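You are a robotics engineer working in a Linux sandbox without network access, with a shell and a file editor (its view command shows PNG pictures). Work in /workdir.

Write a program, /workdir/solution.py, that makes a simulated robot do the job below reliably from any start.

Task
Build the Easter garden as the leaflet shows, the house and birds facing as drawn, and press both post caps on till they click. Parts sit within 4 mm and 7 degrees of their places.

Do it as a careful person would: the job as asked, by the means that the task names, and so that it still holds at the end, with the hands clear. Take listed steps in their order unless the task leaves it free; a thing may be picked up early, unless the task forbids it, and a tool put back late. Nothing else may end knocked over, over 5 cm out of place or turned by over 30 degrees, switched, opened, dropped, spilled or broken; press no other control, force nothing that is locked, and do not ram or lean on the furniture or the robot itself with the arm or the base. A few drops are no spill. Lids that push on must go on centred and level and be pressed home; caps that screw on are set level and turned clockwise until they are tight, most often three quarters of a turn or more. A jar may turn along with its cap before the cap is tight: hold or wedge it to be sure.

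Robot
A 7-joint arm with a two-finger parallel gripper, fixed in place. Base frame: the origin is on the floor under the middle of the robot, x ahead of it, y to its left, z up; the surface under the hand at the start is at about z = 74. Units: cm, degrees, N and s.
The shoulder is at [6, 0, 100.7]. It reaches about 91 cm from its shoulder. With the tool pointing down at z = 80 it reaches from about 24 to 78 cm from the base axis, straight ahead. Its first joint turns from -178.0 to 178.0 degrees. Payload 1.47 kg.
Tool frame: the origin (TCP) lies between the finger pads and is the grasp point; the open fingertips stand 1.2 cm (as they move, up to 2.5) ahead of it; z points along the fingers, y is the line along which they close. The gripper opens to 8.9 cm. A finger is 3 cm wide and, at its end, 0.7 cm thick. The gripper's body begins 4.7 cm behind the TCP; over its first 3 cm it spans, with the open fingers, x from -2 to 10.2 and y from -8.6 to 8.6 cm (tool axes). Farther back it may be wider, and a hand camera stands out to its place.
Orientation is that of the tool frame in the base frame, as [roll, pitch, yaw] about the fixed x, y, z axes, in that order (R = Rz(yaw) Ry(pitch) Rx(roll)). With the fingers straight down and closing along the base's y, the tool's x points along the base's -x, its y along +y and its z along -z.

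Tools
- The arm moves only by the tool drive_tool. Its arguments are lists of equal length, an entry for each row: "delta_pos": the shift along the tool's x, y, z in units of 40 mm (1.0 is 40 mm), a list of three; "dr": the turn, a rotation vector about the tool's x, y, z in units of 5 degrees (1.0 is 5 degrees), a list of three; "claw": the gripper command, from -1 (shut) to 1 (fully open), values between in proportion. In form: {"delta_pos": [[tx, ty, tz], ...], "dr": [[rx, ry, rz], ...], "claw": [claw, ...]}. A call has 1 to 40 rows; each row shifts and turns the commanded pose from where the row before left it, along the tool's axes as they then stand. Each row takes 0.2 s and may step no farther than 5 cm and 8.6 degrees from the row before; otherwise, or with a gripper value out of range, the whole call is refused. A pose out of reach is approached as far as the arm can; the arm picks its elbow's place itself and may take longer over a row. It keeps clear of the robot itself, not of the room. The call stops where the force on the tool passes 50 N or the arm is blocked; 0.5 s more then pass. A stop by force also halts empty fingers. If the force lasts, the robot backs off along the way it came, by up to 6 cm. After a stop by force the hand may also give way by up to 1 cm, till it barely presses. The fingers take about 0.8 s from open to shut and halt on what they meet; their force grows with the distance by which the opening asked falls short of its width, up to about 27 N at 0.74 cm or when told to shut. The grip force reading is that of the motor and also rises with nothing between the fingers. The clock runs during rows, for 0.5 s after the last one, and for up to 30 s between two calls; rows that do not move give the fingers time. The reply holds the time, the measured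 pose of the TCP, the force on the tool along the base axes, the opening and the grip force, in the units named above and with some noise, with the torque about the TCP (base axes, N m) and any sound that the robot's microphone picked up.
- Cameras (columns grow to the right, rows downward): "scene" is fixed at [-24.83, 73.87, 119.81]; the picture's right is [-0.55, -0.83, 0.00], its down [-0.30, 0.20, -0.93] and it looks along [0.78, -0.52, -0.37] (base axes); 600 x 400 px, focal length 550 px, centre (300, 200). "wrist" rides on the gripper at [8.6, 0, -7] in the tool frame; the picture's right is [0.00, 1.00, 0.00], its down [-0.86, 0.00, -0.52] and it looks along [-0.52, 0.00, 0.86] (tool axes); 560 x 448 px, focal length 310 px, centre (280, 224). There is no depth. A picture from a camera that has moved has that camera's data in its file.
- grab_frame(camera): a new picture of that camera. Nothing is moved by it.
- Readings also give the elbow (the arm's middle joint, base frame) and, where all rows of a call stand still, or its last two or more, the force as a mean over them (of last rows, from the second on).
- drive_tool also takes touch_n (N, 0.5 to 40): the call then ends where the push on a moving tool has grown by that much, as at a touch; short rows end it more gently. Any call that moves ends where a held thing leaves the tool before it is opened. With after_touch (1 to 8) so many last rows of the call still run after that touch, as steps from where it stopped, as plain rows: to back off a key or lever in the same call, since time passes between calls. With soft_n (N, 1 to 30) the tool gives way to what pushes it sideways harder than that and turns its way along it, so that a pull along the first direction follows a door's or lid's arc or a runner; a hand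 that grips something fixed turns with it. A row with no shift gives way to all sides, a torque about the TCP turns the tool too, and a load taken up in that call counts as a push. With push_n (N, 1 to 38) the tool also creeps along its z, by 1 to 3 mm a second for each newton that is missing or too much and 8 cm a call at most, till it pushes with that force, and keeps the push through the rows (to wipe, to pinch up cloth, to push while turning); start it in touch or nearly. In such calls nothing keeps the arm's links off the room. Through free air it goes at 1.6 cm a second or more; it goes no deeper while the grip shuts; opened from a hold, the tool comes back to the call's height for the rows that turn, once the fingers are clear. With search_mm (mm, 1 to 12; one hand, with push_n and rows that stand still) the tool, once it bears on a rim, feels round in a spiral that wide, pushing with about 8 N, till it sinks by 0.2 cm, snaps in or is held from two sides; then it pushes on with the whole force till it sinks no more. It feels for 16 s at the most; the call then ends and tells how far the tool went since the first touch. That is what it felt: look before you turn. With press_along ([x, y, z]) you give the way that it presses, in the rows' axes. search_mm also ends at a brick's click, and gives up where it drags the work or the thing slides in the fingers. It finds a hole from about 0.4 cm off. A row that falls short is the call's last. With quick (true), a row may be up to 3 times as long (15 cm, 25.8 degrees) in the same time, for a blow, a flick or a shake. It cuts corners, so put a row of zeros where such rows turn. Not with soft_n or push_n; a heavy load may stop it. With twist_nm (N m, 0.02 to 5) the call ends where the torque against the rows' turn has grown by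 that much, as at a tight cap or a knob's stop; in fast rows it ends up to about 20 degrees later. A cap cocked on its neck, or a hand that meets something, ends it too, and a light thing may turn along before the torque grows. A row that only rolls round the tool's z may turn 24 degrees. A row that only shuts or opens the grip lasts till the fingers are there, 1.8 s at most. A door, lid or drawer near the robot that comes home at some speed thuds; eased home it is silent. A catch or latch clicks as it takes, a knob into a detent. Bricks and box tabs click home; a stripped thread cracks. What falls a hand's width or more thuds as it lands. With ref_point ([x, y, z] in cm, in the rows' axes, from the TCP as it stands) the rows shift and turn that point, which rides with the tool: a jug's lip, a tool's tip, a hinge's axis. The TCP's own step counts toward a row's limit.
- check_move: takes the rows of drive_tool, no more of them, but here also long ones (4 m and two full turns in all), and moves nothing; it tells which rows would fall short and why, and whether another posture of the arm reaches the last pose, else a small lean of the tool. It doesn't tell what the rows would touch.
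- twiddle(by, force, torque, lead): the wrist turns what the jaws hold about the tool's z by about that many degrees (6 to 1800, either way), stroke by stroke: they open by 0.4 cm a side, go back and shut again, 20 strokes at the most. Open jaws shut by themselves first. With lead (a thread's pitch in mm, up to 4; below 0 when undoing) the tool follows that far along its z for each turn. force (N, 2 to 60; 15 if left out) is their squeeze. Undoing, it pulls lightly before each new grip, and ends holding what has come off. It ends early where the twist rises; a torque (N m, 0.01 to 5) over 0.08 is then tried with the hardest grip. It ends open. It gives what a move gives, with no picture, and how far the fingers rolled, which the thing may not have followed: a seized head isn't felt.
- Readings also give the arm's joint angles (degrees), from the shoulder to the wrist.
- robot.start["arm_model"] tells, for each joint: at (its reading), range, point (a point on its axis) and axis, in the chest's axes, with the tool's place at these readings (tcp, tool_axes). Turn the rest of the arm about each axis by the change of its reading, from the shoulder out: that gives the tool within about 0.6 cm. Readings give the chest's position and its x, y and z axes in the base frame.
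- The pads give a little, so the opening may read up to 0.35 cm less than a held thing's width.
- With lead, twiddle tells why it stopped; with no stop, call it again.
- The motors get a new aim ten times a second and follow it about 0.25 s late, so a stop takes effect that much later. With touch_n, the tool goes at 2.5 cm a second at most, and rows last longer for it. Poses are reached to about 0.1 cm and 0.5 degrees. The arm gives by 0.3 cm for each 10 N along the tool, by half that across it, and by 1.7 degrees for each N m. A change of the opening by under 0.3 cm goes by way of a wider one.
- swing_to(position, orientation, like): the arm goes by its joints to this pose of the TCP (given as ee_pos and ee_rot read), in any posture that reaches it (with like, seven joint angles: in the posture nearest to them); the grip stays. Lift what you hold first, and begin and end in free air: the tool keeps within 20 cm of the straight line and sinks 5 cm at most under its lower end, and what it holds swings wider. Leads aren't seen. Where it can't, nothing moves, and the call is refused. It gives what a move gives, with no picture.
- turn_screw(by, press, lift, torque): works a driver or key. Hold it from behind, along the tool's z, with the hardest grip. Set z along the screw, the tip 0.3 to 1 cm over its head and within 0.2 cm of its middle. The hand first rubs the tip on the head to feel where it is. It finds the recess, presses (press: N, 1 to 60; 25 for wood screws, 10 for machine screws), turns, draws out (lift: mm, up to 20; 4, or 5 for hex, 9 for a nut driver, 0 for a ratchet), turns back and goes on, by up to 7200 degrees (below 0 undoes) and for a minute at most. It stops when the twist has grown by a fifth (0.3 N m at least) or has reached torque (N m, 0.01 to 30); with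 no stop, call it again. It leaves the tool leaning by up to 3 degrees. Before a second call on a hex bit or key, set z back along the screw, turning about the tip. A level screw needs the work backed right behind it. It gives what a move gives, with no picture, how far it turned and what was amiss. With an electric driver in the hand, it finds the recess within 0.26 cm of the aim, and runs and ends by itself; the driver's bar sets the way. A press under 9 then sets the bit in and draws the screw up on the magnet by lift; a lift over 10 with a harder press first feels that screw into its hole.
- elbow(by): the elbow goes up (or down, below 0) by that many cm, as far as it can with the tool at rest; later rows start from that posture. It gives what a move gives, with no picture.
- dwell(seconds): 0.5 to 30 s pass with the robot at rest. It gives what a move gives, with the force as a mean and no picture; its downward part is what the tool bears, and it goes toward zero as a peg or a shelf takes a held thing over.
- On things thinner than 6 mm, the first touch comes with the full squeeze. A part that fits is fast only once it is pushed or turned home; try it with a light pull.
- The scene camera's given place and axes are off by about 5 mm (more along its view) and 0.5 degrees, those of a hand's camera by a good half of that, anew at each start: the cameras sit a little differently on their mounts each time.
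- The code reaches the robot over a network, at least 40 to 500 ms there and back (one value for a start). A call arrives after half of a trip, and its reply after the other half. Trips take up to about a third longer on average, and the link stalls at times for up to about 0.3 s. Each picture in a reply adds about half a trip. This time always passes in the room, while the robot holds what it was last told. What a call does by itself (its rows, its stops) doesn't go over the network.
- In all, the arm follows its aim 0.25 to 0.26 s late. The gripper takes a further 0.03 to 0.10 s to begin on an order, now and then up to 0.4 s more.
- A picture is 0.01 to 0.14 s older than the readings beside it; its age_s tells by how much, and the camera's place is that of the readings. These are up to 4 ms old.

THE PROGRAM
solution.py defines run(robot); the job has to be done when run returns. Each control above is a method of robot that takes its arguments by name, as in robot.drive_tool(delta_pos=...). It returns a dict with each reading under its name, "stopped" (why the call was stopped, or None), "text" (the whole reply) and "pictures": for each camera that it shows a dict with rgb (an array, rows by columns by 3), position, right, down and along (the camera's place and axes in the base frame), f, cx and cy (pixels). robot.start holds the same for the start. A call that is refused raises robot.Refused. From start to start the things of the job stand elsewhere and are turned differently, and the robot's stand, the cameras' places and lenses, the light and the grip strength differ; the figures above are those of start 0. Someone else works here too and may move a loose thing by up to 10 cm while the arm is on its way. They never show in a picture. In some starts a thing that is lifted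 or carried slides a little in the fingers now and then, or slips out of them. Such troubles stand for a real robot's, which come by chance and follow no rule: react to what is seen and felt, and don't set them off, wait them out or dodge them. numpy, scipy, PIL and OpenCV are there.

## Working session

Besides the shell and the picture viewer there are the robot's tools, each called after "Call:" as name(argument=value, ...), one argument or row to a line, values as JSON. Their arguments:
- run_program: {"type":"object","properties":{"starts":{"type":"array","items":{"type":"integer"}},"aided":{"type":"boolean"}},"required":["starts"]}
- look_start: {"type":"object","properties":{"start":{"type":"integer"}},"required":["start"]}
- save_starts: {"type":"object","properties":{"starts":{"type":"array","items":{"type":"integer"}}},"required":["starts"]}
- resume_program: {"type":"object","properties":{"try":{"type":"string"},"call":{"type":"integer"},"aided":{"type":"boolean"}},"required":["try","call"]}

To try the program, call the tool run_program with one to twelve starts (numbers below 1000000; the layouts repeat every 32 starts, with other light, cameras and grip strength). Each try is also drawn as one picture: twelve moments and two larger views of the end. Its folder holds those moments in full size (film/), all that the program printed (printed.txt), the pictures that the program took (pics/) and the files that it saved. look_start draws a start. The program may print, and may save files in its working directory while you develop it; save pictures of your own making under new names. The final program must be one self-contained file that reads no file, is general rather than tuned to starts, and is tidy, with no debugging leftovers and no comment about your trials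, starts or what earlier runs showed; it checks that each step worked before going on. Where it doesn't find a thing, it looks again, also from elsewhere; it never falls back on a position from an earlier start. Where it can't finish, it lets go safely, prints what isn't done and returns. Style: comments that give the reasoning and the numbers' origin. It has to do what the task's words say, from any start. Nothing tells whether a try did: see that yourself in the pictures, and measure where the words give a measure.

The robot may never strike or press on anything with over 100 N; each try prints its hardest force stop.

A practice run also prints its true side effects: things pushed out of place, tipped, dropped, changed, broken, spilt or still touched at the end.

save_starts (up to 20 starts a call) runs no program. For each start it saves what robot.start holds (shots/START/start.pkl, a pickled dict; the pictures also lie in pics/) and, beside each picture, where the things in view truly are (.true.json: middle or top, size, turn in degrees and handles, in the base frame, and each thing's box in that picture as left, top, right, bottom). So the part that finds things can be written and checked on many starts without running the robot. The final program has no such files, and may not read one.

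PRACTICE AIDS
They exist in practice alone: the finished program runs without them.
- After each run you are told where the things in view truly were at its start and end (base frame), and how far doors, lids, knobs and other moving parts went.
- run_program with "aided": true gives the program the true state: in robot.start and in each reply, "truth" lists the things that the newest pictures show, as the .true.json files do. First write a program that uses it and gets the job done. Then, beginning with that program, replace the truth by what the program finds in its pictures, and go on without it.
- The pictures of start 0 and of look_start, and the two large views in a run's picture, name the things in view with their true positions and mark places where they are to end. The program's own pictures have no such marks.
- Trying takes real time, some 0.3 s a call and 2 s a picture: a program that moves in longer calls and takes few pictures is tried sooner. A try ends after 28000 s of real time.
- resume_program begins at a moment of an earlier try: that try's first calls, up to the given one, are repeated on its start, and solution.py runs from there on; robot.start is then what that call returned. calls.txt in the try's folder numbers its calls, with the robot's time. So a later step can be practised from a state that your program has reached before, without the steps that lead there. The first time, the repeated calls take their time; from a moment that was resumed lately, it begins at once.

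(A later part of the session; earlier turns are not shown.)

```bash
cd /workdir; cat src/h_scout.py
```

```text
# ---------------------------------------------------------------------------------------------
# Going about and looking
# ---------------------------------------------------------------------------------------------

class Setback(Exception):
    """Something didn't go as planned; the step begins again from what is seen then."""


class NoWay(Setback):
    """The arm can't get to a pose."""


class Scout:
    """Takes the hand from place to place, and keeps the world up to date with its camera."""

    TALLEST = 8.0  # no part reaches higher over the mat, however it lies
    # Overlapping views of the mat and its surroundings.
    SURVEY = ((-30, 8), (-10, -2), (14, 2), (36, -2), (48, 10), (38, 24), (24, 24))

    def __init__(self, robot):
        self.robot, self.arm, self.rng = robot, Arm(robot), np.random.default_rng(0)
        self.router = Router(self.arm.kinematics)
        self.world = None
        self.part, self.held = None, None  # what is in the hand, and its pose in the tool's frame
        self.gripped, self.grip = None, None  # that pose when the fingers shut on it, and their gap then
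        self.lay = None  # its pose before it was lifted

    def load(self, gap=None):
        """The points that ride with the tool."""
        gap = self.arm.gap if gap is None else gap
        points = [HAND, both_sides(FINGER, gap)[0], both_sides(KNUCKLE, gap)[0]]
        return np.vstack(points + ([apply(self.held, self.part.model.skin)] if self.part else []))

    def go_on(self):
        """After a move that should meet nothing."""
        if self.arm.stopped:
            raise Setback("the arm stopped: " + self.arm.stopped)

    def open_to(self, gap, relief):
        """Sets the empty fingers, high enough for them to meet nothing."""
        arm = self.arm
        if abs(arm.asked_gap - gap) > 0.01:
            clear = raised(relief, arm.aim, np.vstack([self.load(), self.load(gap)]))
            if clear[2, 3] > arm.aim[2, 3] + 1:
                arm.line(clear)
            arm.set_gap(gap)

    def travel(self, T, relief):
        """Up, over and down to T. What the hand holds may slide down, so it gets 2 cm more room where the arm can."""
        arm, loads = self.arm, [self.load()]
        if self.part:
            loads.insert(0, np.vstack([loads[0], loads[0][len(HAND):] - 2 * arm.aim[2, :3]]))
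        clear = raised(relief, arm.aim, loads[0])
        if clear[2, 3] > arm.aim[2, 3] + 0.3:
            arm.line(clear)
            self.go_on()
        for refusals in range(4):
            routes = (self.router.route(relief, arm.q, arm.T, raised(relief, T, load), load, refusals)
                      for load in loads)
            swings = next(filter(None, routes), None)
            if swings is None:
                break
            try:
                for swing in swings:
                    arm.swing(*swing)
                    self.go_on()
            except self.robot.Refused:
                continue
            if arm.aim[2, 3] > T[2, 3] + 0.1:
                arm.line(T, touch_n=6)
                self.go_on()
            return
        raise NoWay("no way there")

    def views_of(self, points, distances, count, slant, skip=(), cautious=False):
        """Pictures of some points. Cautious, the hand stays over whatever may lie about unseen."""
        world = self.world
        relief = Relief(world.kit, world.shapes(), self.TALLEST) if cautious else world.relief()
        if self.part is None:
            self.open_to(Arm.WIDEST, relief)
        views, screens = [], world.screens(*skip)
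        for T in self.router.viewpoints(self.arm, relief, screens, points, self.load(), distances, count, slant):
            with contextlib.suppress(NoWay):
                self.travel(T, relief)
                views.append(self.arm.look())
        return views

    def find_plate(self):
        """The plate's rough pose and the picture of it, taken high over the green things that the scene camera sees."""
        arm = self.arm
        scene = View(self.robot.grab_frame(camera="scene")["pictures"]["scene"], np.eye(4))
        ahead = [turn(UP, a)[:2, 0] * 48 for a in (0, 35, -35, 70, -70)]
        for middle in [patch.mean(0) for patch in green_patches(scene)[:2]] + ahead:
            for _ in range(2):  # the second look is centred on the green that the first one shows
                T = arm.looking(np.r_[middle, TABLE_Z], -UP, 45, np.r_[middle, 0], 8)
                q, reached = arm.kinematics.inverse(T)
                if not reached[0]:
                    break
                try:
                    arm.swing(T, q[0])
                except self.robot.Refused:
                    break
                view = arm.look()
                plate, patches = plate_in(view), green_patches(view)
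                if plate is not None:
                    return plate, view
                if not patches:
                    break
                middle = patches[0].mean(0)
        raise Setback("the plate wasn't found")

    def get_bearings(self):
        """Finds the kit, corrects the camera's mount on the plate, and notes where every part lies."""
        self.arm.mount[:] = np.eye(4)
        plate, view = self.find_plate()
        self.world = world = World(plate, [view])
        world.leaflet.T = find_leaflet([Evidence(view, world)], world, self.rng)
        views = [view] + self.views_of(apply(plate, PLATE.corners), (27, 32), 3, 35, [world.plate], cautious=True)
        plate, supports = calibrate(plate, views, world.screens(world.plate))
        if len(supports) < 3 or min(supports) < 0.6:
            raise Setback("the pictures of the plate don't agree")
        leaflet, self.world = world.leaflet, World(plate, views)
        world, self.world.leaflet = self.world, leaflet
        views += self.survey()
        self.track(world.holders, views)
        leaflet.T = None
        leaflet.T = find_leaflet([Evidence(view, world) for view in views], world, self.rng)
        for part in [p for p in world.parts if p.T is None and not self.identify(p, views)]:
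            with contextlib.suppress(Setback):  # it is looked for again when its turn comes
                self.search(part)

    def survey(self, spots=SURVEY, slant=0):
        places = [apply(self.world.kit, [(*at, 0)]) for at in spots]
        return [view for at in places
                for view in self.views_of(at, (36, 42), 1, slant, self.world.parts, cautious=True)]

    def track(self, carrier, views):
        """Follows the plate or the holders, which lie loose on the table. Tells whether the views show it."""
        others = self.world.screens(carrier) + ([(self.part.model, self.arm.T @ self.held)] if self.part else [])

        def fitted(T):
            level = near(T, carrier.model.middle, (0.3, 0.3, 0.01), (0.01, 0.01, 1.5))
            return fit(carrier.model, T, views, level, (7, 4, 2.5, 1.5), others)

        T, support = fitted(carrier.T)
        if support < 0.6:
            fits = [fitted(shifted(carrier.T, by)) for by in box((-0.7, 0, 0.7), (-0.7, 0, 0.7), (0,))]
            T, support = max(fits, key=lambda f: f[1])
        if support > 0.5:
            self.world.shift(carrier, T)
        return support > 0.5

    def refind_plate(self):
        world = self.world
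        views = self.views_of(apply(world.plate.T, [PLATE.middle]), (42,), 1, 0, world.things(), cautious=True)
        if not self.track(world.plate, views):
            plate, view = self.find_plate()
            world.shift(world.plate, shifted(plate, (world.kit[2, 3] - plate[2, 3]) * UP))
            self.track(world.plate, [view])

    def identify(self, part, views, around=None, within=np.inf, thorough=False):
        """Looks for a part in the views, and notes where it lies. Gives the sighting, if there is one."""
        world = self.world
        evidences, others = [Evidence(view, world, [part]) for view in views], world.screens(part)
        sightings = [] if part.T is None else [Sighting(part.model, part.T, evidences, others)]
        for rank, place in enumerate(spot(part.model, evidences, world, around, within)[:8]):
            if rank >= 2 and any(s.holds and s.support > 0.7 for s in sightings):
                break
            sightings.append(recognise(part.model, place, evidences, world, others, self.rng))
        if not sightings:
            return None
        rough = max(sightings, key=lambda s: (s.holds, s.merit))
        best = rough if rough.holds and not thorough else refine(part.model, rough, evidences, others)
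        if not (rough.holds or best.holds):
            return None
        part.T = best.T
        return best

    def search(self, part, around=None):
        """Looks for a part where it last was, and failing that all over the table."""
        def found_near(place):
            return self.identify(part, self.views_of(place[None], (32, 38), 3, 25, cautious=True), place, 20)

        part.T = part.carrier = None
        if around is not None and found_near(around):
            return
        # Each search looks from new places, behind the plate and at the mat's far left too.
        spots = np.array(self.SURVEY + ((4, 22), (-18, 24), (-42, 14))) + self.rng.uniform(-4, 4, 2)
        views = self.survey(spots, self.rng.uniform(0, 35))
        if self.identify(part, views):
            return
        if not any(map(found_near, spot(part.model, [Evidence(view, self.world) for view in views], self.world)[:3])):
            part.put_off += 1
            raise Setback("it is nowhere to be seen")

    def locate(self, part):
        """Measures a loose part's pose from close by, and sees to it that its neighbours are as noted."""
        for _ in range(3):
            if part.T is None:
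                self.search(part, part.lost_at)
            place = apply(part.T, part.model.core.middle)
            views = self.views_of(apply(part.T, part.model.corners), (20, 25, 31), 3, 35, [part])
            if len(views) < 2 or not self.identify(part, views, place, 12, thorough=True):
                self.search(part, place)
            elif np.linalg.norm(apply(part.T, part.model.core.middle) - place) < 4:  # else it was at the pictures' edge
                self.review(views, part)
                return views
        raise Setback("its pose stays unclear")

    def review(self, views, but):
        """Checks the other loose parts that the views show, and looks for those that are gone."""
        world = self.world
        for part in [p for p in world.parts if p is not but and p.T is not None and p.carrier is None]:
            place = apply(part.T, part.model.core.middle)
            showing = [view for view in views if view.shows(view.pixels(place), 25)]
            if len(showing) < 2:
                continue
            evidences = [Evidence(view, world, [part]) for view in showing]
            sighting = Sighting(part.model, part.T, evidences, world.screens(part))
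            if sighting.holds and sighting.support > 0.6:
                part.T = sighting.T
            elif sighting.area > part.model.radius ** 2 and not self.identify(part, views, place, 14):
                self.search(part, place)
```

```bash
cd /workdir; cat src/i_fit.py; cat src/e_world.py; cat src/f_arm.py
```

```text
# ---------------------------------------------------------------------------------------------
# Picking up, setting in and pressing home
# ---------------------------------------------------------------------------------------------

# How far a held part's heading may be off, and how far off it still goes in (degrees). The rail's
# ends and a peg's corners have 0.1 cm to spare; flat pads square the other parts well enough.
HEADING = {RAIL: (0.3, 0.5), HEN: (2, 5), CHICK: (3, 5), EGG: (8, 5)}


class Fitter(Scout):
    """Carries out single moves, checking each stage by touch and by eye."""

    LIGHT = 3.5  # N; enough for a hole's chamfer to lead the foot in, too little to tip the part in the fingers
    FIRM = 10.0  # N; once the hole holds the foot
    HOME = 0.2  # cm that a part may stand proud, half of what the task allows

    def pick(self, part, move, views):
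        arm, relief = self.arm, self.world.relief()
        self.open_to(move.opening, relief)
        self.travel(approach_to(part.T @ move.tool), relief)
        self.last_look(part, views)
        tool = part.T @ move.tool
        arm.line(along_tool(tool, -3.0), step=1.0, touch_n=4)
        if not arm.stopped:
            arm.line(tool, step=0.5, touch_n=4)
        if np.linalg.norm(arm.T[:3, 3] - tool[:3, 3]) < 0.35:
            arm.set_gap(0)
            # The pads give by up to 0.35 cm; in a rough pinch the part may turn a narrower side to them.
            if (0.25 if move.rough else move.width - 0.45) < arm.gap < move.width + 0.25:
                # The fingers have centred the part; along the pads it is where they found it.
                self.held = self.gripped = pose(apply(inv(arm.T), tool[:3, 3]) * [1, 0, 1]) @ inv(move.tool)
                self.part, self.lay, self.grip = part, part.T, arm.gap
                part.T, part.carrier, part.fetched = None, None, move.seat.carrier is self.world.mat
                arm.rise(1.5, step=0.4)
                return self.check_grip()
            arm.set_gap(max(move.opening, arm.gap + 0.5))
        part.carrier = None
        part.shunned.append(tool)
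        self.withdraw()
        raise Setback("the fingers didn't get it")

    def last_look(self, part, views):
        """Someone may have moved the part while the arm was on its way."""
        world, model, view = self.world, part.model, self.arm.look()
        if part.carrier:
            self.track(part.carrier, [view])
        others = world.screens(part)
        guesses = [part.T]
        if part.carrier and model is not RAIL:  # the holders' wide holes let a part lean
            guesses += [part.T @ pose(R=turn(axis, a)) for axis in (X_AXIS, Y_AXIS) for a in (3, -3)]
        fits = [fit(model, T, [view], near(T, model.middle, (0.2, 0.2, 0.02), (1, 1, 3)), others=others)
                for T in guesses]
        T, support = max(fits, key=lambda f: f[1] + 0.1 * (f is fits[0]))
        shift, turned = differ(model, T, part.T)
        if support < 0.5 or shift > (0.4 if part.carrier else 0.2) or turned > 8:
            part.carrier = None
            raise Setback("it isn't where it was")
        if views:
            T, _ = fit(model, part.T, views + [view], near(part.T, model.middle, 0.1, 1), (1.5,), others)
        part.T = T

    def check_grip(self):
        if self.arm.gap < 0.5 * self.grip:
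            self.part.lost_at = np.r_[self.arm.T[:2, 3], self.world.kit[2, 3] + 1]
            self.part.fetched, self.part = False, None
            raise Setback("it slipped out of the fingers")

    def withdraw(self):
        self.arm.line(along_tool(self.arm.aim, -3.0), step=0.75)
        self.arm.rise(3)

    def regard(self, carrier, felt=False):
        """One picture tells how the part sits in the fingers, and where the carrier below it is."""
        self.check_grip()
        view = self.arm.look()
        held = in_fingers(self.part.model, self.held, self.gripped, view, self.world.screens(), felt, self.rng)
        if held is None:
            raise Setback("it hangs askew in the fingers")
        self.held = held
        return carrier is self.world.mat or self.track(carrier, [view])

    def place(self, move):
        """Takes the held part to one of the move's seats and lets go of it there. Gives that seat."""
        arm, world = self.arm, self.world
        if move.rough:  # how it hangs isn't known, so it gets 2 cm more room and is set down by touch alone
            relief = world.relief()
            self.travel(shifted(raised(relief, move.seat.T @ move.tool, self.load()), 2 * UP), relief)
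            self.set_down(move.seat)
            self.let_go(move.opening)
            return move.seat
        for _ in range(4):
            relief = world.relief()
            self.travel(raised(relief, move.seat.T @ inv(self.held), self.load()), relief)
            if not self.regard(move.seat.carrier):
                if move.seat.carrier is not world.plate:
                    raise Setback("the holder doesn't show")
                self.refind_plate()
                continue
            if np.abs(apply(move.tool @ self.held, self.part.model.corners) - self.part.model.corners).max() > 0.3:
                move = self.replan(move, relief)
            above = raised(relief, move.seat.T @ inv(self.held), self.load())
            if turn_size(above[:3, :3], arm.aim[:3, :3]) < 25 and np.linalg.norm(above[:2, 3] - arm.aim[:2, 3]) < 4:
                arm.line(above)
                if (self.insert if move.seat.depth else self.set_down)(move.seat):
                    self.let_go(move.opening, move.seat)
                    return move.seat
        raise Setback("it doesn't come to rest over its place")

    def replan(self, move, relief):
        """With the part as it really sits in the fingers, another of the seats may suit the hand better."""
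        now = (self.arm.T @ self.held)[:3, :3]
        nearby = [Seat(s.carrier, s.on_carrier, s.depth, s.cost + turn_size(s.T[:3, :3], now) / 30) for s in move.seats]
        grasp = Grasps([inv(self.held)], [move.width], [move.opening], [0.0])
        move = plan_move(grasp, None, nearby, relief, self.router)
        if move is None:
            raise Setback("it sits too badly in the fingers")
        return move

    def over(self, seat, height, off=(0, 0, 0)):
        """The tool's pose with the part so high over its seat, and off by (x, y, degrees) in the seat's frame."""
        return shifted(seat.T @ pose((*off[:2], 0), turn(UP, off[2])) @ inv(self.held), height * UP)

    def proud(self, seat):
        return (self.arm.T @ self.held)[2, 3] - seat.T[2, 3]

    def set_down(self, seat):
        self.arm.line(self.over(seat, 0.7), step=0.5, touch_n=4)
        if not self.arm.stopped:
            self.arm.line(self.over(seat, -0.8), step=0.1, touch_n=2)
        self.check_grip()
        return True

    def insert(self, seat):
        """From straight above, gets the part into its seat, with a new look and a wider search each time round.

        Gives False if the part has turned so far in the fingers that the hand's room must be checked anew.
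        """
        arm = self.arm
        for breadth in (1, 1.5, 2.5):
            arm.line(self.over(seat, seat.depth + 1.2), step=0.5, touch_n=4)  # so high, foot and hole show apart
            if arm.stopped:
                arm.rise(1.0)
            self.regard(seat.carrier, felt=breadth > 1)
            if turn_size(self.over(seat, 0)[:3, :3], arm.aim[:3, :3]) > 12:
                return False
            if self.feel_in(seat, breadth):
                return True
        arm.rise(1.5)
        raise Setback("it didn't go in")

    def feel_in(self, seat, breadth):
        """Dabs the foot at the hole, each time where the misses so far leave the best odds. Tells whether it went in.

        A hole takes the foot only from 0.1 cm off, and the joints' friction lets the arm stray by
        as much. Sliding the foot over the rim instead would tip the part or drag the loose plate.
        """
        arm, rng, model = self.arm, self.rng, self.part.model
        doubt, slack = HEADING.get(model, (0, 360))
        sight = unit(seat.T[:3, 3] - apply(self.over(seat, 0), CAMERA_PLACE))
        # Guesses at the picture's error. It tells distance worst, and such an error shows in the touches' height.
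        errors = rng.standard_t(3, (4000, 3)) * (0.06, 0.06, 0.05)
        errors += 0.1 * rng.standard_t(3, (4000, 1)) * (sight @ seat.T[:3, :3])
        guesses, lifts = breadth * np.c_[errors[:, :2], doubt * rng.standard_t(3, len(errors))], breadth * errors[:, 2]
        guesses[0], odds = 0, np.ones(len(guesses))
        guesses[:, 2] = guesses[:, 2].clip(-20, 20)  # farther round, the hand might meet a neighbour

        def takes(feet, window, degrees=slack):
            return np.exp(-0.5 * (((feet[:, None] - guesses) / (window, window, degrees)) ** 2).sum(-1))

        chances, rim, jams = takes(guesses[:400], 0.08), seat.depth - 0.06, 0
        # So far in, it can be let go; over the holders the fingers may touch down first, and it drops the rest.
        enough = seat.depth - 0.35 if seat.carrier is self.world.holders else min(seat.depth - 0.5, 0.7)
        for _ in range(8):
            guess = guesses[(chances @ odds).argmax()]
            arm.line(self.over(seat, seat.depth + 0.3, guess), step=0.3, touch_n=self.LIGHT)
            height = self.sink(seat, self.LIGHT)
            if height < self.HOME + 0.1:
                return height > -0.3 or bool(arm.stopped)  # else it met no bottom, so it isn't where it is thought
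            amiss = seat.depth - height
            if amiss < -2.5:  # more than a slide that the picture could have missed
                raise Setback("it meets something on its way down")
            if model is not RAIL and abs(amiss) > 0.22 and (amiss < 0 or not self.held_sideways()):
                self.held = inv(arm.T) @ shifted(arm.T @ self.held, amiss * UP)  # it is on the rim, so it has slid
                return False
            rim = max(rim, height)
            caught = height < rim - 0.06  # on the hole's chamfer, where a harder push centres it and turns it true
            if caught and self.sink(seat, 2 * self.LIGHT) < enough:
                return True
            foot = inv(seat.T) @ arm.T @ self.held
            foot = np.r_[foot[:2, 3], np.degrees(np.arctan2(foot[1, 0], foot[0, 0]))][None]
            expected = seat.depth + lifts - 0.12 * takes(foot, 0.1, 360)[0]  # the chamfers are 0.12 cm deep
            odds *= (1 - 0.85 * takes(foot, 0.06)[0]) / (1 + ((height - expected) / 0.05) ** 2)
            if caught and model in (HEN, CHICK, EGG):  # centred and still not going in, so its corners may be turned
                odds *= 1 - 0.7 * takes(foot, 0.3)[0]
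            if self.proud(seat) < seat.depth - 0.15:
                arm.rise(seat.depth + 0.2 - self.proud(seat), step=0.4)
                jams += 1
            if jams >= 3 * breadth:  # it must be askew in the fingers
                break
        return False

    def sink(self, seat, force):
        """Lowers the part as long as it gains ground. Gives how proud it then stands.

        The arm stops 0.25 s late and takes 30 N a cm, so at 0.2 cm a second it overshoots by 1.5 N.
        A touch also takes the strain out of the arm, so that the next push starts better centred.
        """
        arm, before = self.arm, min(seat.depth, self.proud(seat))
        arm.rise(before - 0.6 - self.proud(seat), step=0.04, touch_n=force)
        while self.HOME < self.proud(seat) < before - 0.03:
            before = self.proud(seat)
            if arm.stopped and before > 0.6:
                arm.rise(-0.5, step=0.04, touch_n=force)
            else:
                arm.rise(-before - 0.5, step=0.1, touch_n=self.FIRM if before < 0.6 else force)
        self.check_grip()
        return self.proud(seat)

    def held_sideways(self):
        """Whether a hole holds the foot: along the fingers' closing line the part can't give way in them."""
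        arm, start = self.arm, self.arm.aim
        arm.line(start @ pose((0, 0.35, 0)), step=0.04, touch_n=2.5)
        held = bool(arm.stopped)
        arm.line(start)
        return held

    def let_go(self, opening, seat=None):
        """A hole takes the part over as the fingers open; on the mat it stays about as it was held."""
        arm, part = self.arm, self.part
        arm.line(arm.T)  # takes the load off, so that nothing springs when the fingers open
        part.T, part.carrier = (seat.T, seat.carrier) if seat and seat.depth else (arm.T @ self.held, None)
        self.part = None
        arm.set_gap(opening)
        self.withdraw()

    def standing(self, part, seat, views):
        """How high the views show the part over its seat; None if it doesn't stand there."""
        model, others = part.model, self.world.screens(part)
        self.track(seat.carrier, views)
        guesses = [shifted(seat.T, height * UP) for height in np.arange(0, seat.depth, 0.45)]
        fits = [fit(model, T, views, near(T, (0, 0, 0), (0.04, 0.04, 0.2), 2), others=others) for T in guesses]
        T, support = max(fits, key=lambda f: f[1] - 0.1 * abs(f[0][2, 3] - seat.T[2, 3]))
        height = T[2, 3] - seat.T[2, 3]
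        shift, turned = differ(model, T, shifted(seat.T, height * UP))
        if support < 0.55 or shift > 0.3 or turned > 5.5:
            return None
        part.T = T
        return height

    def faces_right(self, part, seat):
        """A peg fits its hole in several ways; of these the seat's must suit a close look best."""
        views = self.views_of(apply(seat.T, part.model.corners), (20, 25), 3, 45, [part])
        evidences, others = [Evidence(view, self.world, [part]) for view in views], self.world.screens(part)
        ways = [Sighting(part.model, seat.T @ pose(R=turn(UP, a)), evidences, others) for a in (0, 90, 180, 270)]
        best = max(ways, key=lambda s: s.merit)
        return turn_size(best.T[:3, :3], seat.T[:3, :3]) < 45

    def press(self, part, force):
        """Presses on the top of a part with the shut fingers."""
        arm, relief = self.arm, self.world.relief()
        points = apply(part.T, part.model.points)
        top = points[points[:, 2] > points[:, 2].max() - 0.1]
        top = np.r_[top[:, :2].mean(0), top[:, 2].max()]
        down = [self.world.plate.T[:3, :3] @ turn(UP, a) @ turn(X_AXIS, 180) for a in range(0, 360, 15)]
        tools = np.array([pose(top + (fingertip(0) + 0.3) * UP, R) for R in down])
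        q, good = self.router.postures(relief, tools)
        free = room(relief, tools, 0.0)
        cost = np.where(good & (free >= 0), cramp(free) + strain_of(q) + np.abs(q - arm.q).max(1) / 180, np.inf)
        if not np.isfinite(cost.min()):
            raise Setback("there is no room to press it")
        tool = tools[cost.argmin()]
        self.open_to(0.0, relief)
        self.travel(tool, relief)
        arm.rise(-1.5 - force * Arm.GIVE[2], step=0.15, touch_n=force)
        arm.line(shifted(tool, 5 * UP))


# ---------------------------------------------------------------------------------------------
# What is known about the table
# ---------------------------------------------------------------------------------------------

class Thing:
    """Something on the table. T is None while its place is unknown or it is in the hand."""

    def __init__(self, name, model, T=None, carrier=None):
        self.name, self.model, self.T = name, model, T
        self.carrier = carrier  # the plate or the holders, if it stands in one of their holes
        self.lost_at = None  # where it left the fingers
        self.fetched = False  # whether it lies in the open, where the hand has put it
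        self.shunned = []  # the tool's poses at grasps that failed
        self.put_off = 0  # how often it was out of sight or out of the hand's reach


class Seat:
    """A pose for a part on a carrier, how deep the part goes in there, and a cost for choosing it."""

    def __init__(self, carrier, on_carrier, depth=0.0, cost=0.0):
        self.carrier, self.on_carrier, self.depth, self.cost = carrier, on_carrier, depth, cost

    @property
    def T(self):
        return self.carrier.T @ self.on_carrier


class Relief:
    """The height of everything on the table, on a grid in the kit's frame."""

    CELL = 0.1
    LOW, HIGH = np.array([-70.0, -25.0]), np.array([70.0, 65.0])

    def __init__(self, kit, shapes, floor=-MAT_THICKNESS):
        self.from_base, self.wider = inv(kit), {}
        self.size = ((self.HIGH - self.LOW) / self.CELL).round().astype(int)
        self.heights = np.full(self.size, kit[2, 3] + floor, np.float32)
        for model, T in shapes:
            for solid in model.bulk:
                self.add(solid, self.from_base @ T, kit[2, 3])

    def add(self, solid, T, base):
        cells = (apply(T, solid.points)[:, :2] - self.LOW) / self.CELL
        low, high = np.clip([np.floor(cells.min(0)), np.ceil(cells.max(0)) + 1], 0, self.size).astype(int)
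        if (high <= low).any():
            return
        covered = np.zeros(high - low, np.uint8)
        cv2.fillConvexPoly(covered, cv2.convexHull((16 * (cells - low)[:, ::-1]).round().astype(np.int32)), 1, shift=4)
        i, j = np.array(np.nonzero(covered)) + low[:, None]
        normals = solid.planes[:, :3] @ T[:3, :3].T
        upper = normals[:, 2] > 0.1
        normals, offsets = normals[upper], solid.planes[upper, 3] - normals[upper] @ T[:3, 3]
        top = (-((np.c_[i, j] * self.CELL + self.LOW) @ normals[:, :2].T + offsets) / normals[:, 2]).min(1)
        self.heights[i, j] = np.maximum(self.heights[i, j], top + base)

    def at(self, points, margin=0.0):
        """The greatest height within `margin` of each point."""
        pooled = 5 if margin > 1 else 1  # wide margins make do with a coarser grid
        if margin not in self.wider:
            heights = cv2.dilate(self.heights, np.ones((pooled, pooled), np.uint8))[::pooled, ::pooled]
            width = 2 * round(margin / (pooled * self.CELL)) + 1
            self.wider[margin] = cv2.dilate(heights, cv2.getStructuringElement(cv2.MORPH_ELLIPSE, (width, width)))
        cells = points @ np.float32(self.from_base[:2, :3].T) + np.float32(self.from_base[:2, 3] - self.LOW)
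        cells = np.clip(cells / (pooled * self.CELL) + 0.5, 0, np.float32(self.size // pooled - 1)).astype(np.int32)
        return self.wider[margin][cells[..., 0], cells[..., 1]]


class World:
    """The kit as it comes: posts and pickets in their racks, the rail on its rests, the rest loose."""

    def __init__(self, plate, views):
        kit = plate @ inv(PLATE_AT)
        self.mat, self.holders = Thing("mat", MAT, kit), Thing("holders", HOLDERS, kit)
        self.plate, self.leaflet = Thing("plate", PLATE, plate), Thing("leaflet", LEAFLET)
        self.parts = [Thing(NAMES[model], model, kit @ pose((*at, z)), self.holders) for model, places, z in (
            (POST, RACKED_POSTS, HOLDER_TOP - PEG), (PICKET, RACKED_PICKETS, HOLDER_TOP - SOCKET),
            (RAIL, [(0, 0)], RAIL_REST)) for at in places]
        # Large and plain parts come first: once found, they no longer pass for others.
        self.parts += [Thing(NAMES[model], model)
                       for model in (ROOF, HOUSE, HEN, CHICK, CHICK, EGG, CAP, CAP, *TULIPS.values())]
        self.ground = Relief(kit, self.shapes(*self.parts))
        # The mat is grey, so its colour in the pictures is the tint of the light and the camera.
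        bare = apply(kit, box(np.arange(-37.0, 38), (-5, -3, 3, 24.5), (0,)))
        seen = np.vstack([view.rgb[tuple(pixels[view.shows(pixels)].astype(int).T[::-1])]
                          for view in views for pixels in [view.pixels(bare)]])
        self.tint = np.median(seen / (seen.mean(1, keepdims=True) + 1e-3), axis=0)

    @property
    def kit(self):
        return self.holders.T

    def things(self, *skip):
        every = (self.mat, self.holders, self.plate, self.leaflet, *self.parts)
        return [thing for thing in every if thing.T is not None and thing not in skip]

    def shapes(self, *skip):
        return [(t.model, t.T) for t in self.things(*skip)]

    def screens(self, *skip):
        """The shapes that can hide something."""
        return self.shapes(self.mat, *skip)

    def relief(self, *skip):
        return Relief(self.kit, self.shapes(*skip))

    def shift(self, carrier, T):
        """Puts the plate or the holders at T, with all that stands in them."""
        change = T @ inv(carrier.T)
        for thing in self.things():
            if carrier in (thing, thing.carrier) or (thing is self.mat and carrier is self.holders):
                thing.T = change @ thing.T
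        self.ground = self.relief(self.leaflet, *self.parts)


# ---------------------------------------------------------------------------------------------
# Moving the arm
# ---------------------------------------------------------------------------------------------

class Arm:
    """The robot's controls in terms of poses. Rows add to the commanded pose, so that is kept as `aim`."""

    WIDEST = 8.88
    GIVE = np.array([0.015, 0.015, 0.03])  # cm per N across and along the tool

    def __init__(self, robot):
        self.robot, self.kinematics = robot, Kinematics(robot.start)
        self.clicks = 0  # heard so far
        self.read(robot.start)
        self.aim, self.asked_gap, self.mount = self.T, self.gap, np.eye(4)
        self.camera = inv(self.T) @ camera_pose(robot.start["pictures"]["wrist"])

    def read(self, reply):
        self.T = pose(reply["ee_pos"], Rotation.from_euler("xyz", reply["ee_rot"], degrees=True).as_matrix())
        self.q, self.force = np.array(reply["joint angles"], float), np.array(reply["force"], float)
        self.gap, self.stopped = reply["finger_gap"], reply["stopped"]
        self.clicks += bool(re.search("heard:.*(snap|click)", reply["text"]))

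    def swing(self, T, q):
        """Goes by the joints to T in the posture q. A wide turn that the robot refuses is made in halves."""
        orientation = Rotation.from_matrix(T[:3, :3]).as_euler("xyz", degrees=True).tolist()
        try:
            self.read(self.robot.swing_to(position=T[:3, 3].tolist(), orientation=orientation, like=q.tolist()))
            self.aim = self.T if self.stopped else T
        except self.robot.Refused:
            if np.abs(q - self.q).max() < 40:
                raise
            half = (self.q + q) / 2
            self.swing(self.kinematics.forward(half)[0][0], half)
            if not self.stopped:
                self.swing(T, q)

    def drive(self, shifts, turns, **options):
        """Rows in cm and degrees."""
        claw = float(np.clip(2 * self.asked_gap / self.WIDEST - 1, -1, 1))
        reply = self.robot.drive_tool(delta_pos=(np.array(shifts) / 4).tolist(), dr=(np.array(turns) / 5).tolist(),
                                      claw=[claw] * len(shifts), **options)
        self.read(reply)
        if self.stopped or "out of reach" in reply["text"]:  # the next rows then start from where the tool is
            load = self.force @ self.T[:3, :3] * (np.linalg.norm(self.force) > 3)
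            self.aim = self.T @ pose(-self.GIVE * load)

    def line(self, T, step=1.5, **options):
        """Goes straight to T in rows of `step` cm (0.2 s each)."""
        move = inv(self.aim) @ T
        twist = Rotation.from_matrix(move[:3, :3]).as_rotvec()
        needed = max(np.linalg.norm(move[:3, 3]) / step, np.degrees(np.linalg.norm(twist)) / 4)
        rows = int(np.clip(np.ceil(needed), 1, 40))
        shifts = Rotation.from_rotvec(np.outer(np.arange(rows), -twist / rows)).apply(move[:3, 3] / rows)
        self.aim = T
        self.drive(shifts, [np.degrees(twist) / rows] * rows, **options)

    def rise(self, height, step=1.5, **options):
        self.line(shifted(self.aim, height * UP), step, **options)

    def set_gap(self, gap):
        self.asked_gap = min(gap, self.WIDEST)
        self.line(self.aim)

    def look(self):
        """The arm never quite rests, so the tool's pose is taken anew from the picture's."""
        picture = self.robot.grab_frame(camera="wrist")["pictures"]["wrist"]
        self.T = camera_pose(picture) @ inv(self.camera)
        return View(picture, self.mount, self.T, self.gap)

    def looking(self, target, along, distance, top, lift=0.0):
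        """The tool's pose for the camera to look at the target, the picture's top toward `top`.

        `lift` (degrees) puts the target above the picture's middle, away from the fingers.
        """
        right = unit(np.cross(along, top))
        axes = np.array([right, np.cross(along, right), along]).T @ turn(X_AXIS, -lift)
        return pose(target - distance * along, axes) @ inv(self.camera)
```

```bash
cd /workdir; cat src/e_find.py
```

```text
# ---------------------------------------------------------------------------------------------
# Finding things by their paint
# ---------------------------------------------------------------------------------------------

TABLE_Z = 74.0  # from the robot's sheet; the plate's fit gives the exact height


def green_pixels(view, saturation, value):
    """Where the picture has the plate's hue (OpenCV counts it in half degrees), at least so strong and bright."""
    hsv = cv2.cvtColor(cv2.blur(view.rgb, (3, 3)), cv2.COLOR_RGB2HSV)
    return cv2.inRange(hsv, (39, saturation, value), (77, 255, 255))


def green_patches(view):
    """The picture's green patches, largest first, as outlines at the height of the plate's top."""
    green = cv2.morphologyEx(green_pixels(view, 45, 35), cv2.MORPH_OPEN, np.ones((3, 3)))
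    contours, _ = cv2.findContours(green, cv2.RETR_EXTERNAL, cv2.CHAIN_APPROX_NONE)
    return [view.on_level(c[:, 0], TABLE_Z + MAT_THICKNESS + PLATE_TOP)[:, :2]
            for c in sorted(contours, key=cv2.contourArea, reverse=True)[:4] if cv2.contourArea(c) > 150]


def plate_in(view):
    """The plate's rough pose, if the picture shows all of it."""
    for patch in green_patches(view):
        corners = cv2.boxPoints(cv2.minAreaRect(patch.astype(np.float32)))
        short, long = sorted(np.diff(corners[:3], axis=0), key=np.linalg.norm)
        if abs(np.linalg.norm(long) - 28) < 2.5 and abs(np.linalg.norm(short) - 15) < 2.5:
            heading = np.degrees(np.arctan2(long[1], long[0]))
            poses = [pose((*corners.mean(0), TABLE_Z + MAT_THICKNESS), turn(UP, heading + half)) for half in (0, 180)]
            # The outline fits either way round; the holes tell the back from the front.
            fits = [fit(PLATE, T, [view], near(T, PLATE.middle, 1, (0.1, 0.1, 3)), (8, 5, 3, 2)) for T in poses]
            T, support = max(fits, key=lambda f: f[1])
            if support > 0.6:
                return T
    return None


# Hue (degrees) and saturation, the scatter along and across the saturation's direction, and the
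# brightness as a multiple of the mat's with the scatter of its logarithm. The mat is taken as grey.
PAINTS = {
    "mat": (0, 0.0, 0.05, 0.04, 0.95, 0.40), "table": (35, 0.37, 0.06, 0.015, 2.3, 0.40),
    "wood": (35, 0.43, 0.06, 0.02, 2.2, 0.40), "green": (109, 0.53, 0.10, 0.025, 2.1, 0.40),
    "hole": (110, 0.40, 0.35, 0.30, 0.6, 0.60), "white": (44, 0.07, 0.05, 0.03, 2.9, 0.28),
    "cream": (42, 0.27, 0.04, 0.012, 2.6, 0.28), "brown": (25, 0.40, 0.08, 0.05, 0.8, 0.30),
    "yellow": (45, 0.74, 0.09, 0.04, 2.5, 0.30), "orange": (22, 0.68, 0.11, 0.04, 1.9, 0.40),
    "red": (3, 0.68, 0.10, 0.025, 2.1, 0.35), "pink": (344, 0.38, 0.05, 0.03, 2.6, 0.30),
    "purple": (273, 0.40, 0.06, 0.035, 1.9, 0.35), "blue": (210, 0.50, 0.08, 0.035, 2.3, 0.35),
    "teal": (182, 0.52, 0.12, 0.05, 1.7, 0.35), "stem": (118, 0.41, 0.08, 0.04, 1.25, 0.35),
    "black": (40, 0.25, 0.25, 0.10, 0.6, 0.50), "glare": (37, 0.27, 0.06, 0.02, 3.8, 0.15),
}
ANY_PAINT = -2.5  # log density of a colour that nothing explains, on the scale of Evidence.likeness
SURE = 3.0  # no pixel counts for more than this, for or against


class Evidence:
    """How much better each pixel of a view suits a paint than what is known to be there."""

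    def __init__(self, view, world, skip=()):
        self.view, self.cache = view, {}
        expected, blocked = self.sketch(world, skip)
        self.open = view.clear & ~blocked
        rgb = view.rgb / world.tint.astype(np.float32)
        hue, saturation, self.value = cv2.split(cv2.cvtColor(rgb, cv2.COLOR_RGB2HSV))
        self.chroma = cv2.polarToCart(saturation, hue, angleInDegrees=True)
        # Dark pixels are grainy, and a clipped channel bends the hue.
        clipped = view.rgb.max(2) > 248
        self.doubt = (1.5 / (self.value + 5)) ** 2 + np.float32(0.05 ** 2) * clipped
        levels = [self.value[::4, ::4][(where & self.open)[::4, ::4]] / PAINTS[paint][4]
                  for paint, where in expected.items()]
        self.brightness = np.log((self.value + 1) / np.float32(np.median(np.concatenate(levels + [[55.0]]))))
        # Beyond the table lie the grey floor and the robot's stand. Bare wood shines, up to a clipped white.
        beyond = ~np.any(list(expected.values()), axis=0)
        also = {"mat": beyond, "white": beyond | expected["wood"] & clipped,
                "glare": expected["table"] | expected["wood"]}
        self.known = np.full(self.value.shape, ANY_PAINT, np.float32)
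        for paint, where in expected.items():
            where = cv2.dilate(np.uint8(where | also.get(paint, False)), np.ones((5, 5), np.uint8)) > 0
            self.known[where] = np.maximum(self.known[where], self.likeness(paint, where))

    def sketch(self, world, skip):
        """For each paint the pixels that may show it, and where the leaflet fills the picture."""
        view = self.view
        drawn = {paint: np.zeros(view.clear.shape, np.uint8) for paint in PAINTS}
        for model, T in world.shapes(world.mat, world.leaflet, *skip):
            for solid in model.solids:
                points = apply(T, solid.points)
                if apply(inv(view.T), points)[:, 2].min() > 1:
                    cv2.fillConvexPoly(drawn[solid.paint], cv2.convexHull(np.int32(view.pixels(points).round())), 1)
        expected = {paint: where > 0 for paint, where in drawn.items()}
        rows, columns = np.mgrid[1.5:view.size[1]:4, 1.5:view.size[0]:4]
        pixels = np.c_[columns.ravel(), rows.ravel()]
        x, y, _ = apply(inv(world.kit), view.on_level(pixels, world.kit[2, 3])).T
        mat, leaflet = (abs(x) < 39) & (y > -7) & (y < 26), np.zeros(len(pixels), bool)
        if world.leaflet.T is not None:
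            leaflet = hidden([(LEAFLET, world.leaflet.T)], view.T[:3, 3], view.T[:3, 3] + 300 * view.rays(pixels))
        coarse = [np.uint8(where).reshape(rows.shape) for where in (mat, ~mat & (y > TABLE_FRONT), leaflet)]
        mat, table, leaflet = (cv2.resize(where, view.size, interpolation=cv2.INTER_NEAREST) > 0 for where in coarse)
        bare = ~np.any(list(expected.values()), axis=0)
        expected.update(mat=mat & bare, table=table & bare)
        return expected, cv2.dilate(np.uint8(leaflet), np.ones((9, 9), np.uint8)) > 0

    def likeness(self, paint, where=...):
        """The log density of the pixels' colours under a paint, with long tails for glints and shadows."""
        hue, saturation, along, across, level, spread = PAINTS[paint]
        c, s = float(np.cos(np.radians(hue))), float(np.sin(np.radians(hue)))
        a, b = self.chroma[0][where], self.chroma[1][where]
        along, across = along ** 2 + self.doubt[where], across ** 2 + self.doubt[where]
        off = (a * c + b * s - saturation) ** 2 / along + (b * c - a * s) ** 2 / across
        shade = ((self.brightness[where] - float(np.log(level))) / spread) ** 2
        return -4 * np.log1p(off / 6) - 2.5 * np.log1p(shade / 4) - 0.5 * np.log(along * across * spread ** 2) - 4.5

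    def of(self, paint):
        """The evidence for a paint. A hole is darker than all around it, and it alone tells a cap's ends apart."""
        if paint == "hole" and paint not in self.cache:
            depth = cv2.morphologyEx(self.brightness, cv2.MORPH_BLACKHAT, np.ones((21, 21), np.uint8))
            self.cache[paint] = 4 * np.clip(10 * (depth - 0.3), -SURE, SURE) * self.open
        if paint not in self.cache:
            self.cache[paint] = np.clip(self.likeness(paint) - self.known, -SURE, SURE) * self.open
        return self.cache[paint]


def spot(model, evidences, world, centre=None, within=np.inf):
    """Places where several views show the paint of the model's main solid in about its size, best first."""
    size = -model.core.distance(model.core.middle[None])[0]
    places, maps = [], []
    for evidence in evidences:
        view = evidence.view
        scale = view.f / max(view.T[2, 3] - world.kit[2, 3], 12)
        width, around = (max(3, int(cm * scale)) | 1 for cm in (1.6 * max(size, 0.5), max(8 * size, 3 * model.radius)))
        # A door or an eye may lie in its middle, and glare on the table has the like all round.
        inner = cv2.blur(np.maximum(evidence.of(model.core.paint), -1.5), (width, width))
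        outer = cv2.blur(np.maximum(evidence.of(model.core.paint), 0), (around, around))
        maps.append(inner - 2 * outer)
        smooth = cv2.GaussianBlur(inner, (0, 0), width / 3)
        rows, columns = np.nonzero((inner > 0.3) & (smooth >= cv2.dilate(smooth, np.ones((width, width), np.uint8))))
        best = np.argsort(-maps[-1][rows, columns])[:25]
        places += [view.on_level(np.c_[columns[best], rows[best]], world.kit[2, 3] + z) for z in np.arange(0, 8, 0.7)]
    places = np.vstack(places)
    x, y, _ = apply(inv(world.kit), places).T
    above = places[:, 2] - world.ground.at(places)
    keep = (abs(x) < 62) & (y > TABLE_FRONT - 3) & (y < 48)
    keep &= (above > size - 0.6) & (above < model.core.middle[2] + 2.5)
    if centre is not None:
        keep &= np.linalg.norm(places - centre, axis=1) < within
    places, total, count = places[keep], -0.03 * abs(above[keep] - size), 0.5  # in doubt, it lies on the ground
    for evidence, merit in zip(evidences, maps):
        pixels = evidence.view.pixels(places)
        columns, rows = np.clip(pixels.round(), 0, evidence.view.size - 1).astype(int).T
        seen = evidence.view.shows(pixels) & evidence.open[rows, columns]
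        total, count = total + seen * np.maximum(merit[rows, columns], -1.5), count + seen
    merit, chosen = total / count ** 0.75, []
    for k in np.argsort(-merit):
        if merit[k] > 0.2 and all(np.linalg.norm(places[k] - other) > 1 + 1.5 * size for other in chosen):
            chosen.append(places[k])
    return chosen


def search_poses(model, place, evidences, world, rng):
    """Poses with the model's main solid near the place that cover its paints well, best first.

    Random turns each climb on their own, so that poses which look alike all stay in the race.
    """
    sides, points, solids, areas = model.aspects
    points, corners = points - np.float32(model.core.middle), np.float32(model.corners - model.core.middle)
    paints, paint_of = np.unique(model.paints[:-1], return_inverse=True)
    maps = [np.array([np.pad(cv2.blur(e.of(paint), (3, 3)), 1) for paint in paints]) for e in evidences]

    def clearance(R, p):
        outer = corners @ np.float32(R.transpose(0, 2, 1)) + np.float32(p[:, None])
        return (outer[..., 2] - world.ground.at(outer)).min(1)

    def merits(R, p):
        total = -0.5 * areas.mean() * np.minimum(clearance(R, p) ** 2, 1)
        for evidence, stack in zip(evidences, maps):
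            side = (((evidence.view.T[:3, 3] - p)[:, None] @ R)[:, 0] @ sides.T).argmax(1)
            columns, rows = evidence.view.cells(points[side], R, p)
            total += areas[side] * stack[paint_of[solids[side]], rows, columns].mean(1)
        return total

    R = Rotation.random(1500, rng).as_matrix()
    R[:120] = [turn(UP, 3 * k) for k in range(120)]
    p = place + rng.normal(0, 0.15, (len(R), 3))
    sight = unit(sum(unit(e.view.T[:3, 3] - place) for e in evidences) + 0.3 * UP)
    p[::2] -= np.outer(clearance(R[::2], p[::2]) / sight[2], sight)  # half of them start on the ground
    merit = merits(R, p)
    for kept, degrees, shift in [(200, 14, 0.35)] * 3 + [(90, 9, 0.2)] * 5 + [(40, 5, 0.1)] * 8:
        best = np.argsort(-merit)[:kept]
        R, p, merit = R[best], p[best], merit[best]
        for turning, shifting in ((1, 0.3), (0, 1), (0.6, 0.6)):
            R1 = Rotation.from_rotvec(rng.normal(0, turning * np.radians(degrees), (kept, 3))).as_matrix() @ R
            p1 = p + rng.normal(0, shifting * shift, (kept, 3))
            merit1 = merits(R1, p1)
            better = merit1 > merit
            R[better], p[better], merit[better] = R1[better], p1[better], merit1[better]
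    return [pose(p[k] - R[k] @ model.core.middle, R[k]) for k in np.argsort(-merit)]


def paint_merit(model, T, evidences, others=()):
    """The evidence summed over all that the views should show of the model, and that area (both in cm^2)."""
    total = area = 0.0
    for evidence in evidences:
        view = evidence.view
        eye, corners = view.T[:3, 3], view.pixels(apply(T, model.corners))
        low, high = np.maximum(corners.min(0) - 2, 0).astype(int), np.minimum(corners.max(0) + 3, view.size).astype(int)
        if (high <= low).any():
            continue
        scale = np.linalg.norm(apply(T, model.middle) - eye) / view.f
        step = max(1, int(0.035 * model.radius / scale))
        rows, columns = np.mgrid[low[1] // step * step:high[1]:step, low[0] // step * step:high[0]:step].reshape(2, -1)
        rays = view.rays(np.c_[columns, rows])
        depth, solid = cast(model.solids, apply(inv(T), eye), rays @ T[:3, :3])
        seen = (solid >= 0) & evidence.open[rows, columns]
        seen[seen] = ~hidden(others, eye, eye + rays[seen] * depth[seen, None], 0.3)
        for k in np.unique(solid[seen]):
            here = seen & (solid == k)
            total += evidence.of(model.paints[k])[rows[here], columns[here]].sum() * (step * scale) ** 2
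        area += seen.sum() * (step * scale) ** 2
    return total, area


def differ(model, T, other):
    """How far two poses of a model are apart (cm, degrees), leaving out turns that change nothing."""
    if model.round:
        turned = angle(T[:3, 2], other[:3, 2])
    else:
        turned = min(turn_size((T @ S)[:3, :3], other[:3, :3]) for S in model.symmetries)
    return np.linalg.norm(apply(T, model.middle) - apply(other, model.middle)), turned


class Sighting:
    """A pose fitted to some views, and how well their edges and paints bear it out."""

    def __init__(self, model, T, evidences, others, prior=None, reaches=(4, 2.5, 1.5)):
        prior = prior or near(T, model.middle, 0.5, 15)
        self.T, self.support = fit(model, T, [e.view for e in evidences], prior, reaches, others)
        paints, areas = np.array([paint_merit(model, self.T, [evidence], others) for evidence in evidences]).T
        self.area = areas.sum()
        self.paint = paints.sum() / max(self.area, 1e-6)
        self.merit = paints.sum() + SURE * self.support * self.area
        self.holds = self.support > 0.5 and self.paint > 0.3
        if model in (POST, PICKET):  # a sheen on the table may pass for a plain white part, but hardly from two sides
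            self.holds &= np.sum((paints > areas) & (areas > 2)) >= 2


def recognise(model, place, evidences, world, others, rng):
    """The best sighting of a model near a place."""
    evidences_there = [e for e in evidences if e.view.shows(e.view.pixels(place), -20)] or evidences
    guesses = []
    for T in search_poses(model, place, evidences_there, world, rng):
        if len(guesses) < 4 and all(differ(model, T, guess)[1] > 25 for guess in guesses):
            guesses.append(T)
    best = max((Sighting(model, T, evidences, others) for T in guesses), key=lambda s: s.merit)
    return plumbed(model, best, evidences, others)


def refine(model, best, evidences, others):
    """A beak, a door or a peg is too small to steer the search, so this tries the poses that differ only in those."""
    def turned(R):
        return best.T @ pose(model.core.middle) @ pose(R=R) @ pose(-model.core.middle)

    for _ in range(3):  # until none of them is better
        before = best.T
        tumbled = [turned(R) for R in Rotation.create_group("O").as_matrix() if R[2, 2] < 0.5]
        if model is PICKET:  # its long edges fit as well when it is shifted along them, or end for end
            tumbled = [T @ pose(by * UP) for T in (best.T, turned(turn(X_AXIS, 180))) for by in (-1, -0.5, 0, 0.5, 1)]
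        tumbled.sort(key=lambda T: -paint_merit(model, T, evidences, others)[0])
        best = max([best] + [Sighting(model, T, evidences, others) for T in tumbled[:4]], key=lambda s: s.merit)
        spun = [] if model.round else [turned(turn(UP, a)) for a in np.arange(22.5, 360 / model.ways - 1, 22.5)]
        best = max([best] + [Sighting(model, T, evidences, others) for T in spun], key=lambda s: s.merit)
        if differ(model, best.T, before)[1] < 15:
            break
    return plumbed(model, Sighting(model, best.T, evidences, others, reaches=(2, 1.5, 1.5)), evidences, others)


def plumbed(model, sighting, evidences, others):
    """A part that stands on level ground is plumb, which the pictures of a round one hardly tell."""
    if angle(sighting.T[:3, 2], UP) > 12:
        return sighting
    R = turn_between(sighting.T[:3, 2], UP) @ sighting.T[:3, :3]
    T = pose(apply(sighting.T, model.middle) - R @ model.middle, R)
    plumb = Sighting(model, T, evidences, others, near(T, model.middle, 0.5, (0.01, 0.01, 15)), (2.5, 1.5))
    return plumb if plumb.merit > sighting.merit - 0.12 * sighting.area else sighting


ROLLING = (CAP, HEN, CHICK, EGG, *TULIPS.values())  # flat pads don't square these


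def slides(model, T, view, pinch, felt, rng):
    """Poses to which a held part may have slid from T and how unlikely each is; those that suit the view best.

    Between flat pads a part can slide, and turn about the line between them; a round body can also roll.
    `felt` says that a touch has just told its height.
    """
    whole = copy.copy(view)
    whole.clear = np.ones_like(view.clear)
    points, normals = outline(model, T, whole, footed=True)
    every = len(points) // 150 + 1
    points = np.float32(apply(T, points[::every]) - pinch)
    ways = np.round(np.arctan2(*normals[::every].T[::-1]) * 8 / np.pi).astype(int) % 8
    gx, gy = (cv2.Sobel(view.rgb, cv2.CV_32F, dx, 1 - dx, scale=1 / 8) for dx in (1, 0))
    slopes = [np.linalg.norm(gx * np.cos(a) + gy * np.sin(a), axis=2) for a in np.float32(np.arange(8) * np.pi / 8)]
    edges = [cv2.dilate(np.clip((slope - 3) / 6, 0, 1) * view.heeded, None) for slope in slopes]
    maps = np.array([np.pad((1.4 * edge - 1) * view.clear, 1) for edge in edges])
    closing, corners = view.tool[:3, 1], apply(T, model.corners) - pinch
    down, rolling = unit(closing * closing[2] - UP), unit(np.cross(closing, T[:3, 2]) + 1e-6 * UP) * (model in ROLLING)

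    def judged(tries):
        drop, aside, turned, rolled = tries.T[..., None]
        R = Rotation.from_rotvec(np.radians(turned * closing + rolled * rolling)).as_matrix()
        by = drop * down + aside * np.cross(closing, down)
        sunk = np.abs((corners @ R[:, 2].T).min(0) + by[:, 2] - corners[:, 2].min())
        # Unless it shows plainly, the part stayed as it was.
        doubt = np.abs(tries) @ (7, 20, 0.7, 1) + (2 + 60 * sunk if felt else 8)
        columns, rows = view.cells(points, R, pinch + by)
        return every * maps[ways, rows, columns].sum(1) - doubt, doubt, R, by

    spread = np.array([0.3, 0.07, 6, 3 * (model in ROLLING)])  # cm down and aside, degrees turned and rolled
    tries = np.clip(rng.standard_t(2, (12000, 4)), -5, (7, 5, 5, 5)) * spread
    for narrow in (0.2, 0.1):
        best = tries[np.argsort(-judged(tries)[0])[:150]]
        tries = np.repeat(best, 20, 0) + narrow * spread * rng.normal(size=(3000, 4))
    merit, doubt, R, by = judged(tries)
    placed, found = corners @ R.transpose(0, 2, 1) + by[:, None], []
    while len(found) < 8 and np.isfinite(merit.max()):
        k = merit.argmax()
        found.append((pose(pinch + by[k], R[k]) @ pose(-pinch) @ T, doubt[k]))
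        merit[np.abs(placed - placed[k]).max((1, 2)) < 0.2] = -np.inf
    return found


def in_fingers(model, held, gripped, view, others, felt, rng):
    """A held part's pose in the tool's frame, as the view shows it. It was `held` last, and `gripped` at first.

    Gives None if the part should show, but no pose within a slide's reach suits the picture.
    """
    view = copy.copy(view)
    view.mask_fingers(pads_too=False)
    if "stem" not in model.paints:  # a hole right behind the foot would pass for it
        view.heeded = np.float32(cv2.erode(green_pixels(view, 85, 5), np.ones((5, 5), np.uint8)) == 0)
    tool, T = view.tool, view.tool @ held
    pinch = apply(tool, (0, 0, fingertip(view.gap) - 1))
    centre, sight = apply(inv(T), pinch), unit(apply(T, model.middle) - view.T[:3, 3])
    across = unit(np.cross(tool[:3, 1], sight))
    axes, roll = np.array([across, tool[:3, 1], np.cross(across, tool[:3, 1])]).T, 1.5 if model in ROLLING else 0.5

    def samples(at):
        return len(outline(model, at, view, others, footed=True)[0])

    def fitted(guess, prior, doubt):
        """An edge may lie on the outline by chance, so a sample without one weighs more than a sample with one."""
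        found, support = fit(model, guess, [view], prior, (3, 2.5, 2), others, footed=True)
        return (0.4 * support - (1 - support)) * samples(found) - doubt, found, support

    fits, in_sight = [], samples(T) >= 20
    for (start, doubt), aside in itertools.product(((T, 0), (tool @ gripped, 4)), (0, -0.12, 0.12)):
        guess = shifted(start, aside * across)  # by the pick's own error
        prior = near(guess, centre, (0.08, 0.06, 0.02), (0.5, 1, 0.5), axes)
        fits.append(fitted(guess, prior, doubt + 20 * abs(aside)))
    for guess, doubt in slides(model, T, view, pinch, felt, rng):
        prior = near(guess, centre, (0.03 if felt else 0.1, 0.06, 0.02), (roll, 3, roll), axes)
        fits.append(fitted(guess, prior, doubt))
    _, T, support = max(fits, key=lambda f: f[0])
    if model in (CHICK, EGG):  # these can also spin between the pads
        spun = [(T @ pose(R=turn(UP, spin)), abs(spin) / 2) for spin in range(-40, 50, 10)]
        fits = [fitted(guess, near(guess, centre, 0.03, (2, 2, 5), guess[:3, :3]), doubt) for guess, doubt in spun]
        _, T, support = max(fits, key=lambda f: f[0])
    return None if in_sight and support < 0.55 else inv(tool) @ T


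def find_leaflet(evidences, world, rng):
    """The pose at which the leaflet's face covers what isn't table, and the ground before it is bare."""
    face = [(x, 0.5 + 0.44 * up, 0.9 * up) for x in (-20.3, -14, -7, 0, 7, 14, 20.3) for up in (0.2, 1, 3, 8)]
    bare = [(x, -0.6, 0) for x in np.linspace(-20, 20, 14)]
    bare += [(x, y, 0) for x in (-21.8, 21.8, -24, 24) for y in (0, 0.5, 1)]
    points, sign = np.array(face + bare), np.r_[np.ones(len(face)), -np.ones(len(bare))]
    maps = [cv2.blur(np.where(e.known == ANY_PAINT, SURE, e.of("white")) * e.open, (3, 3)) for e in evidences]
    tries = rng.uniform((-25, 22, -25), (25, 45, 25), (6000, 3))
    for spread in (1.5, 1, 0.6, 0.3, 0.15):
        turns = Rotation.from_rotvec(np.outer(np.radians(tries[:, 2]), UP)).as_matrix()
        feet = np.c_[tries[:, :2], np.full(len(tries), -MAT_THICKNESS)]
        placed = apply(world.kit, points @ turns.transpose(0, 2, 1) + feet[:, None])
        total, count = 0.0, 0.3  # each point counts alike, however many views show it
        for evidence, strange in zip(evidences, maps):
            pixels = evidence.view.pixels(placed)
            at = np.clip(pixels.round(), 0, evidence.view.size - 1).astype(int)
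            seen = evidence.view.shows(pixels)
            total, count = total + seen * strange[at[..., 1], at[..., 0]], count + seen
        best = tries[np.argsort(-(total / count) @ sign)[:20]]
        tries = np.repeat(best, 40, 0) + rng.normal(0, spread, (800, 3))
    return world.kit @ pose((*best[0, :2], -MAT_THICKNESS), turn(UP, best[0, 2]))
```

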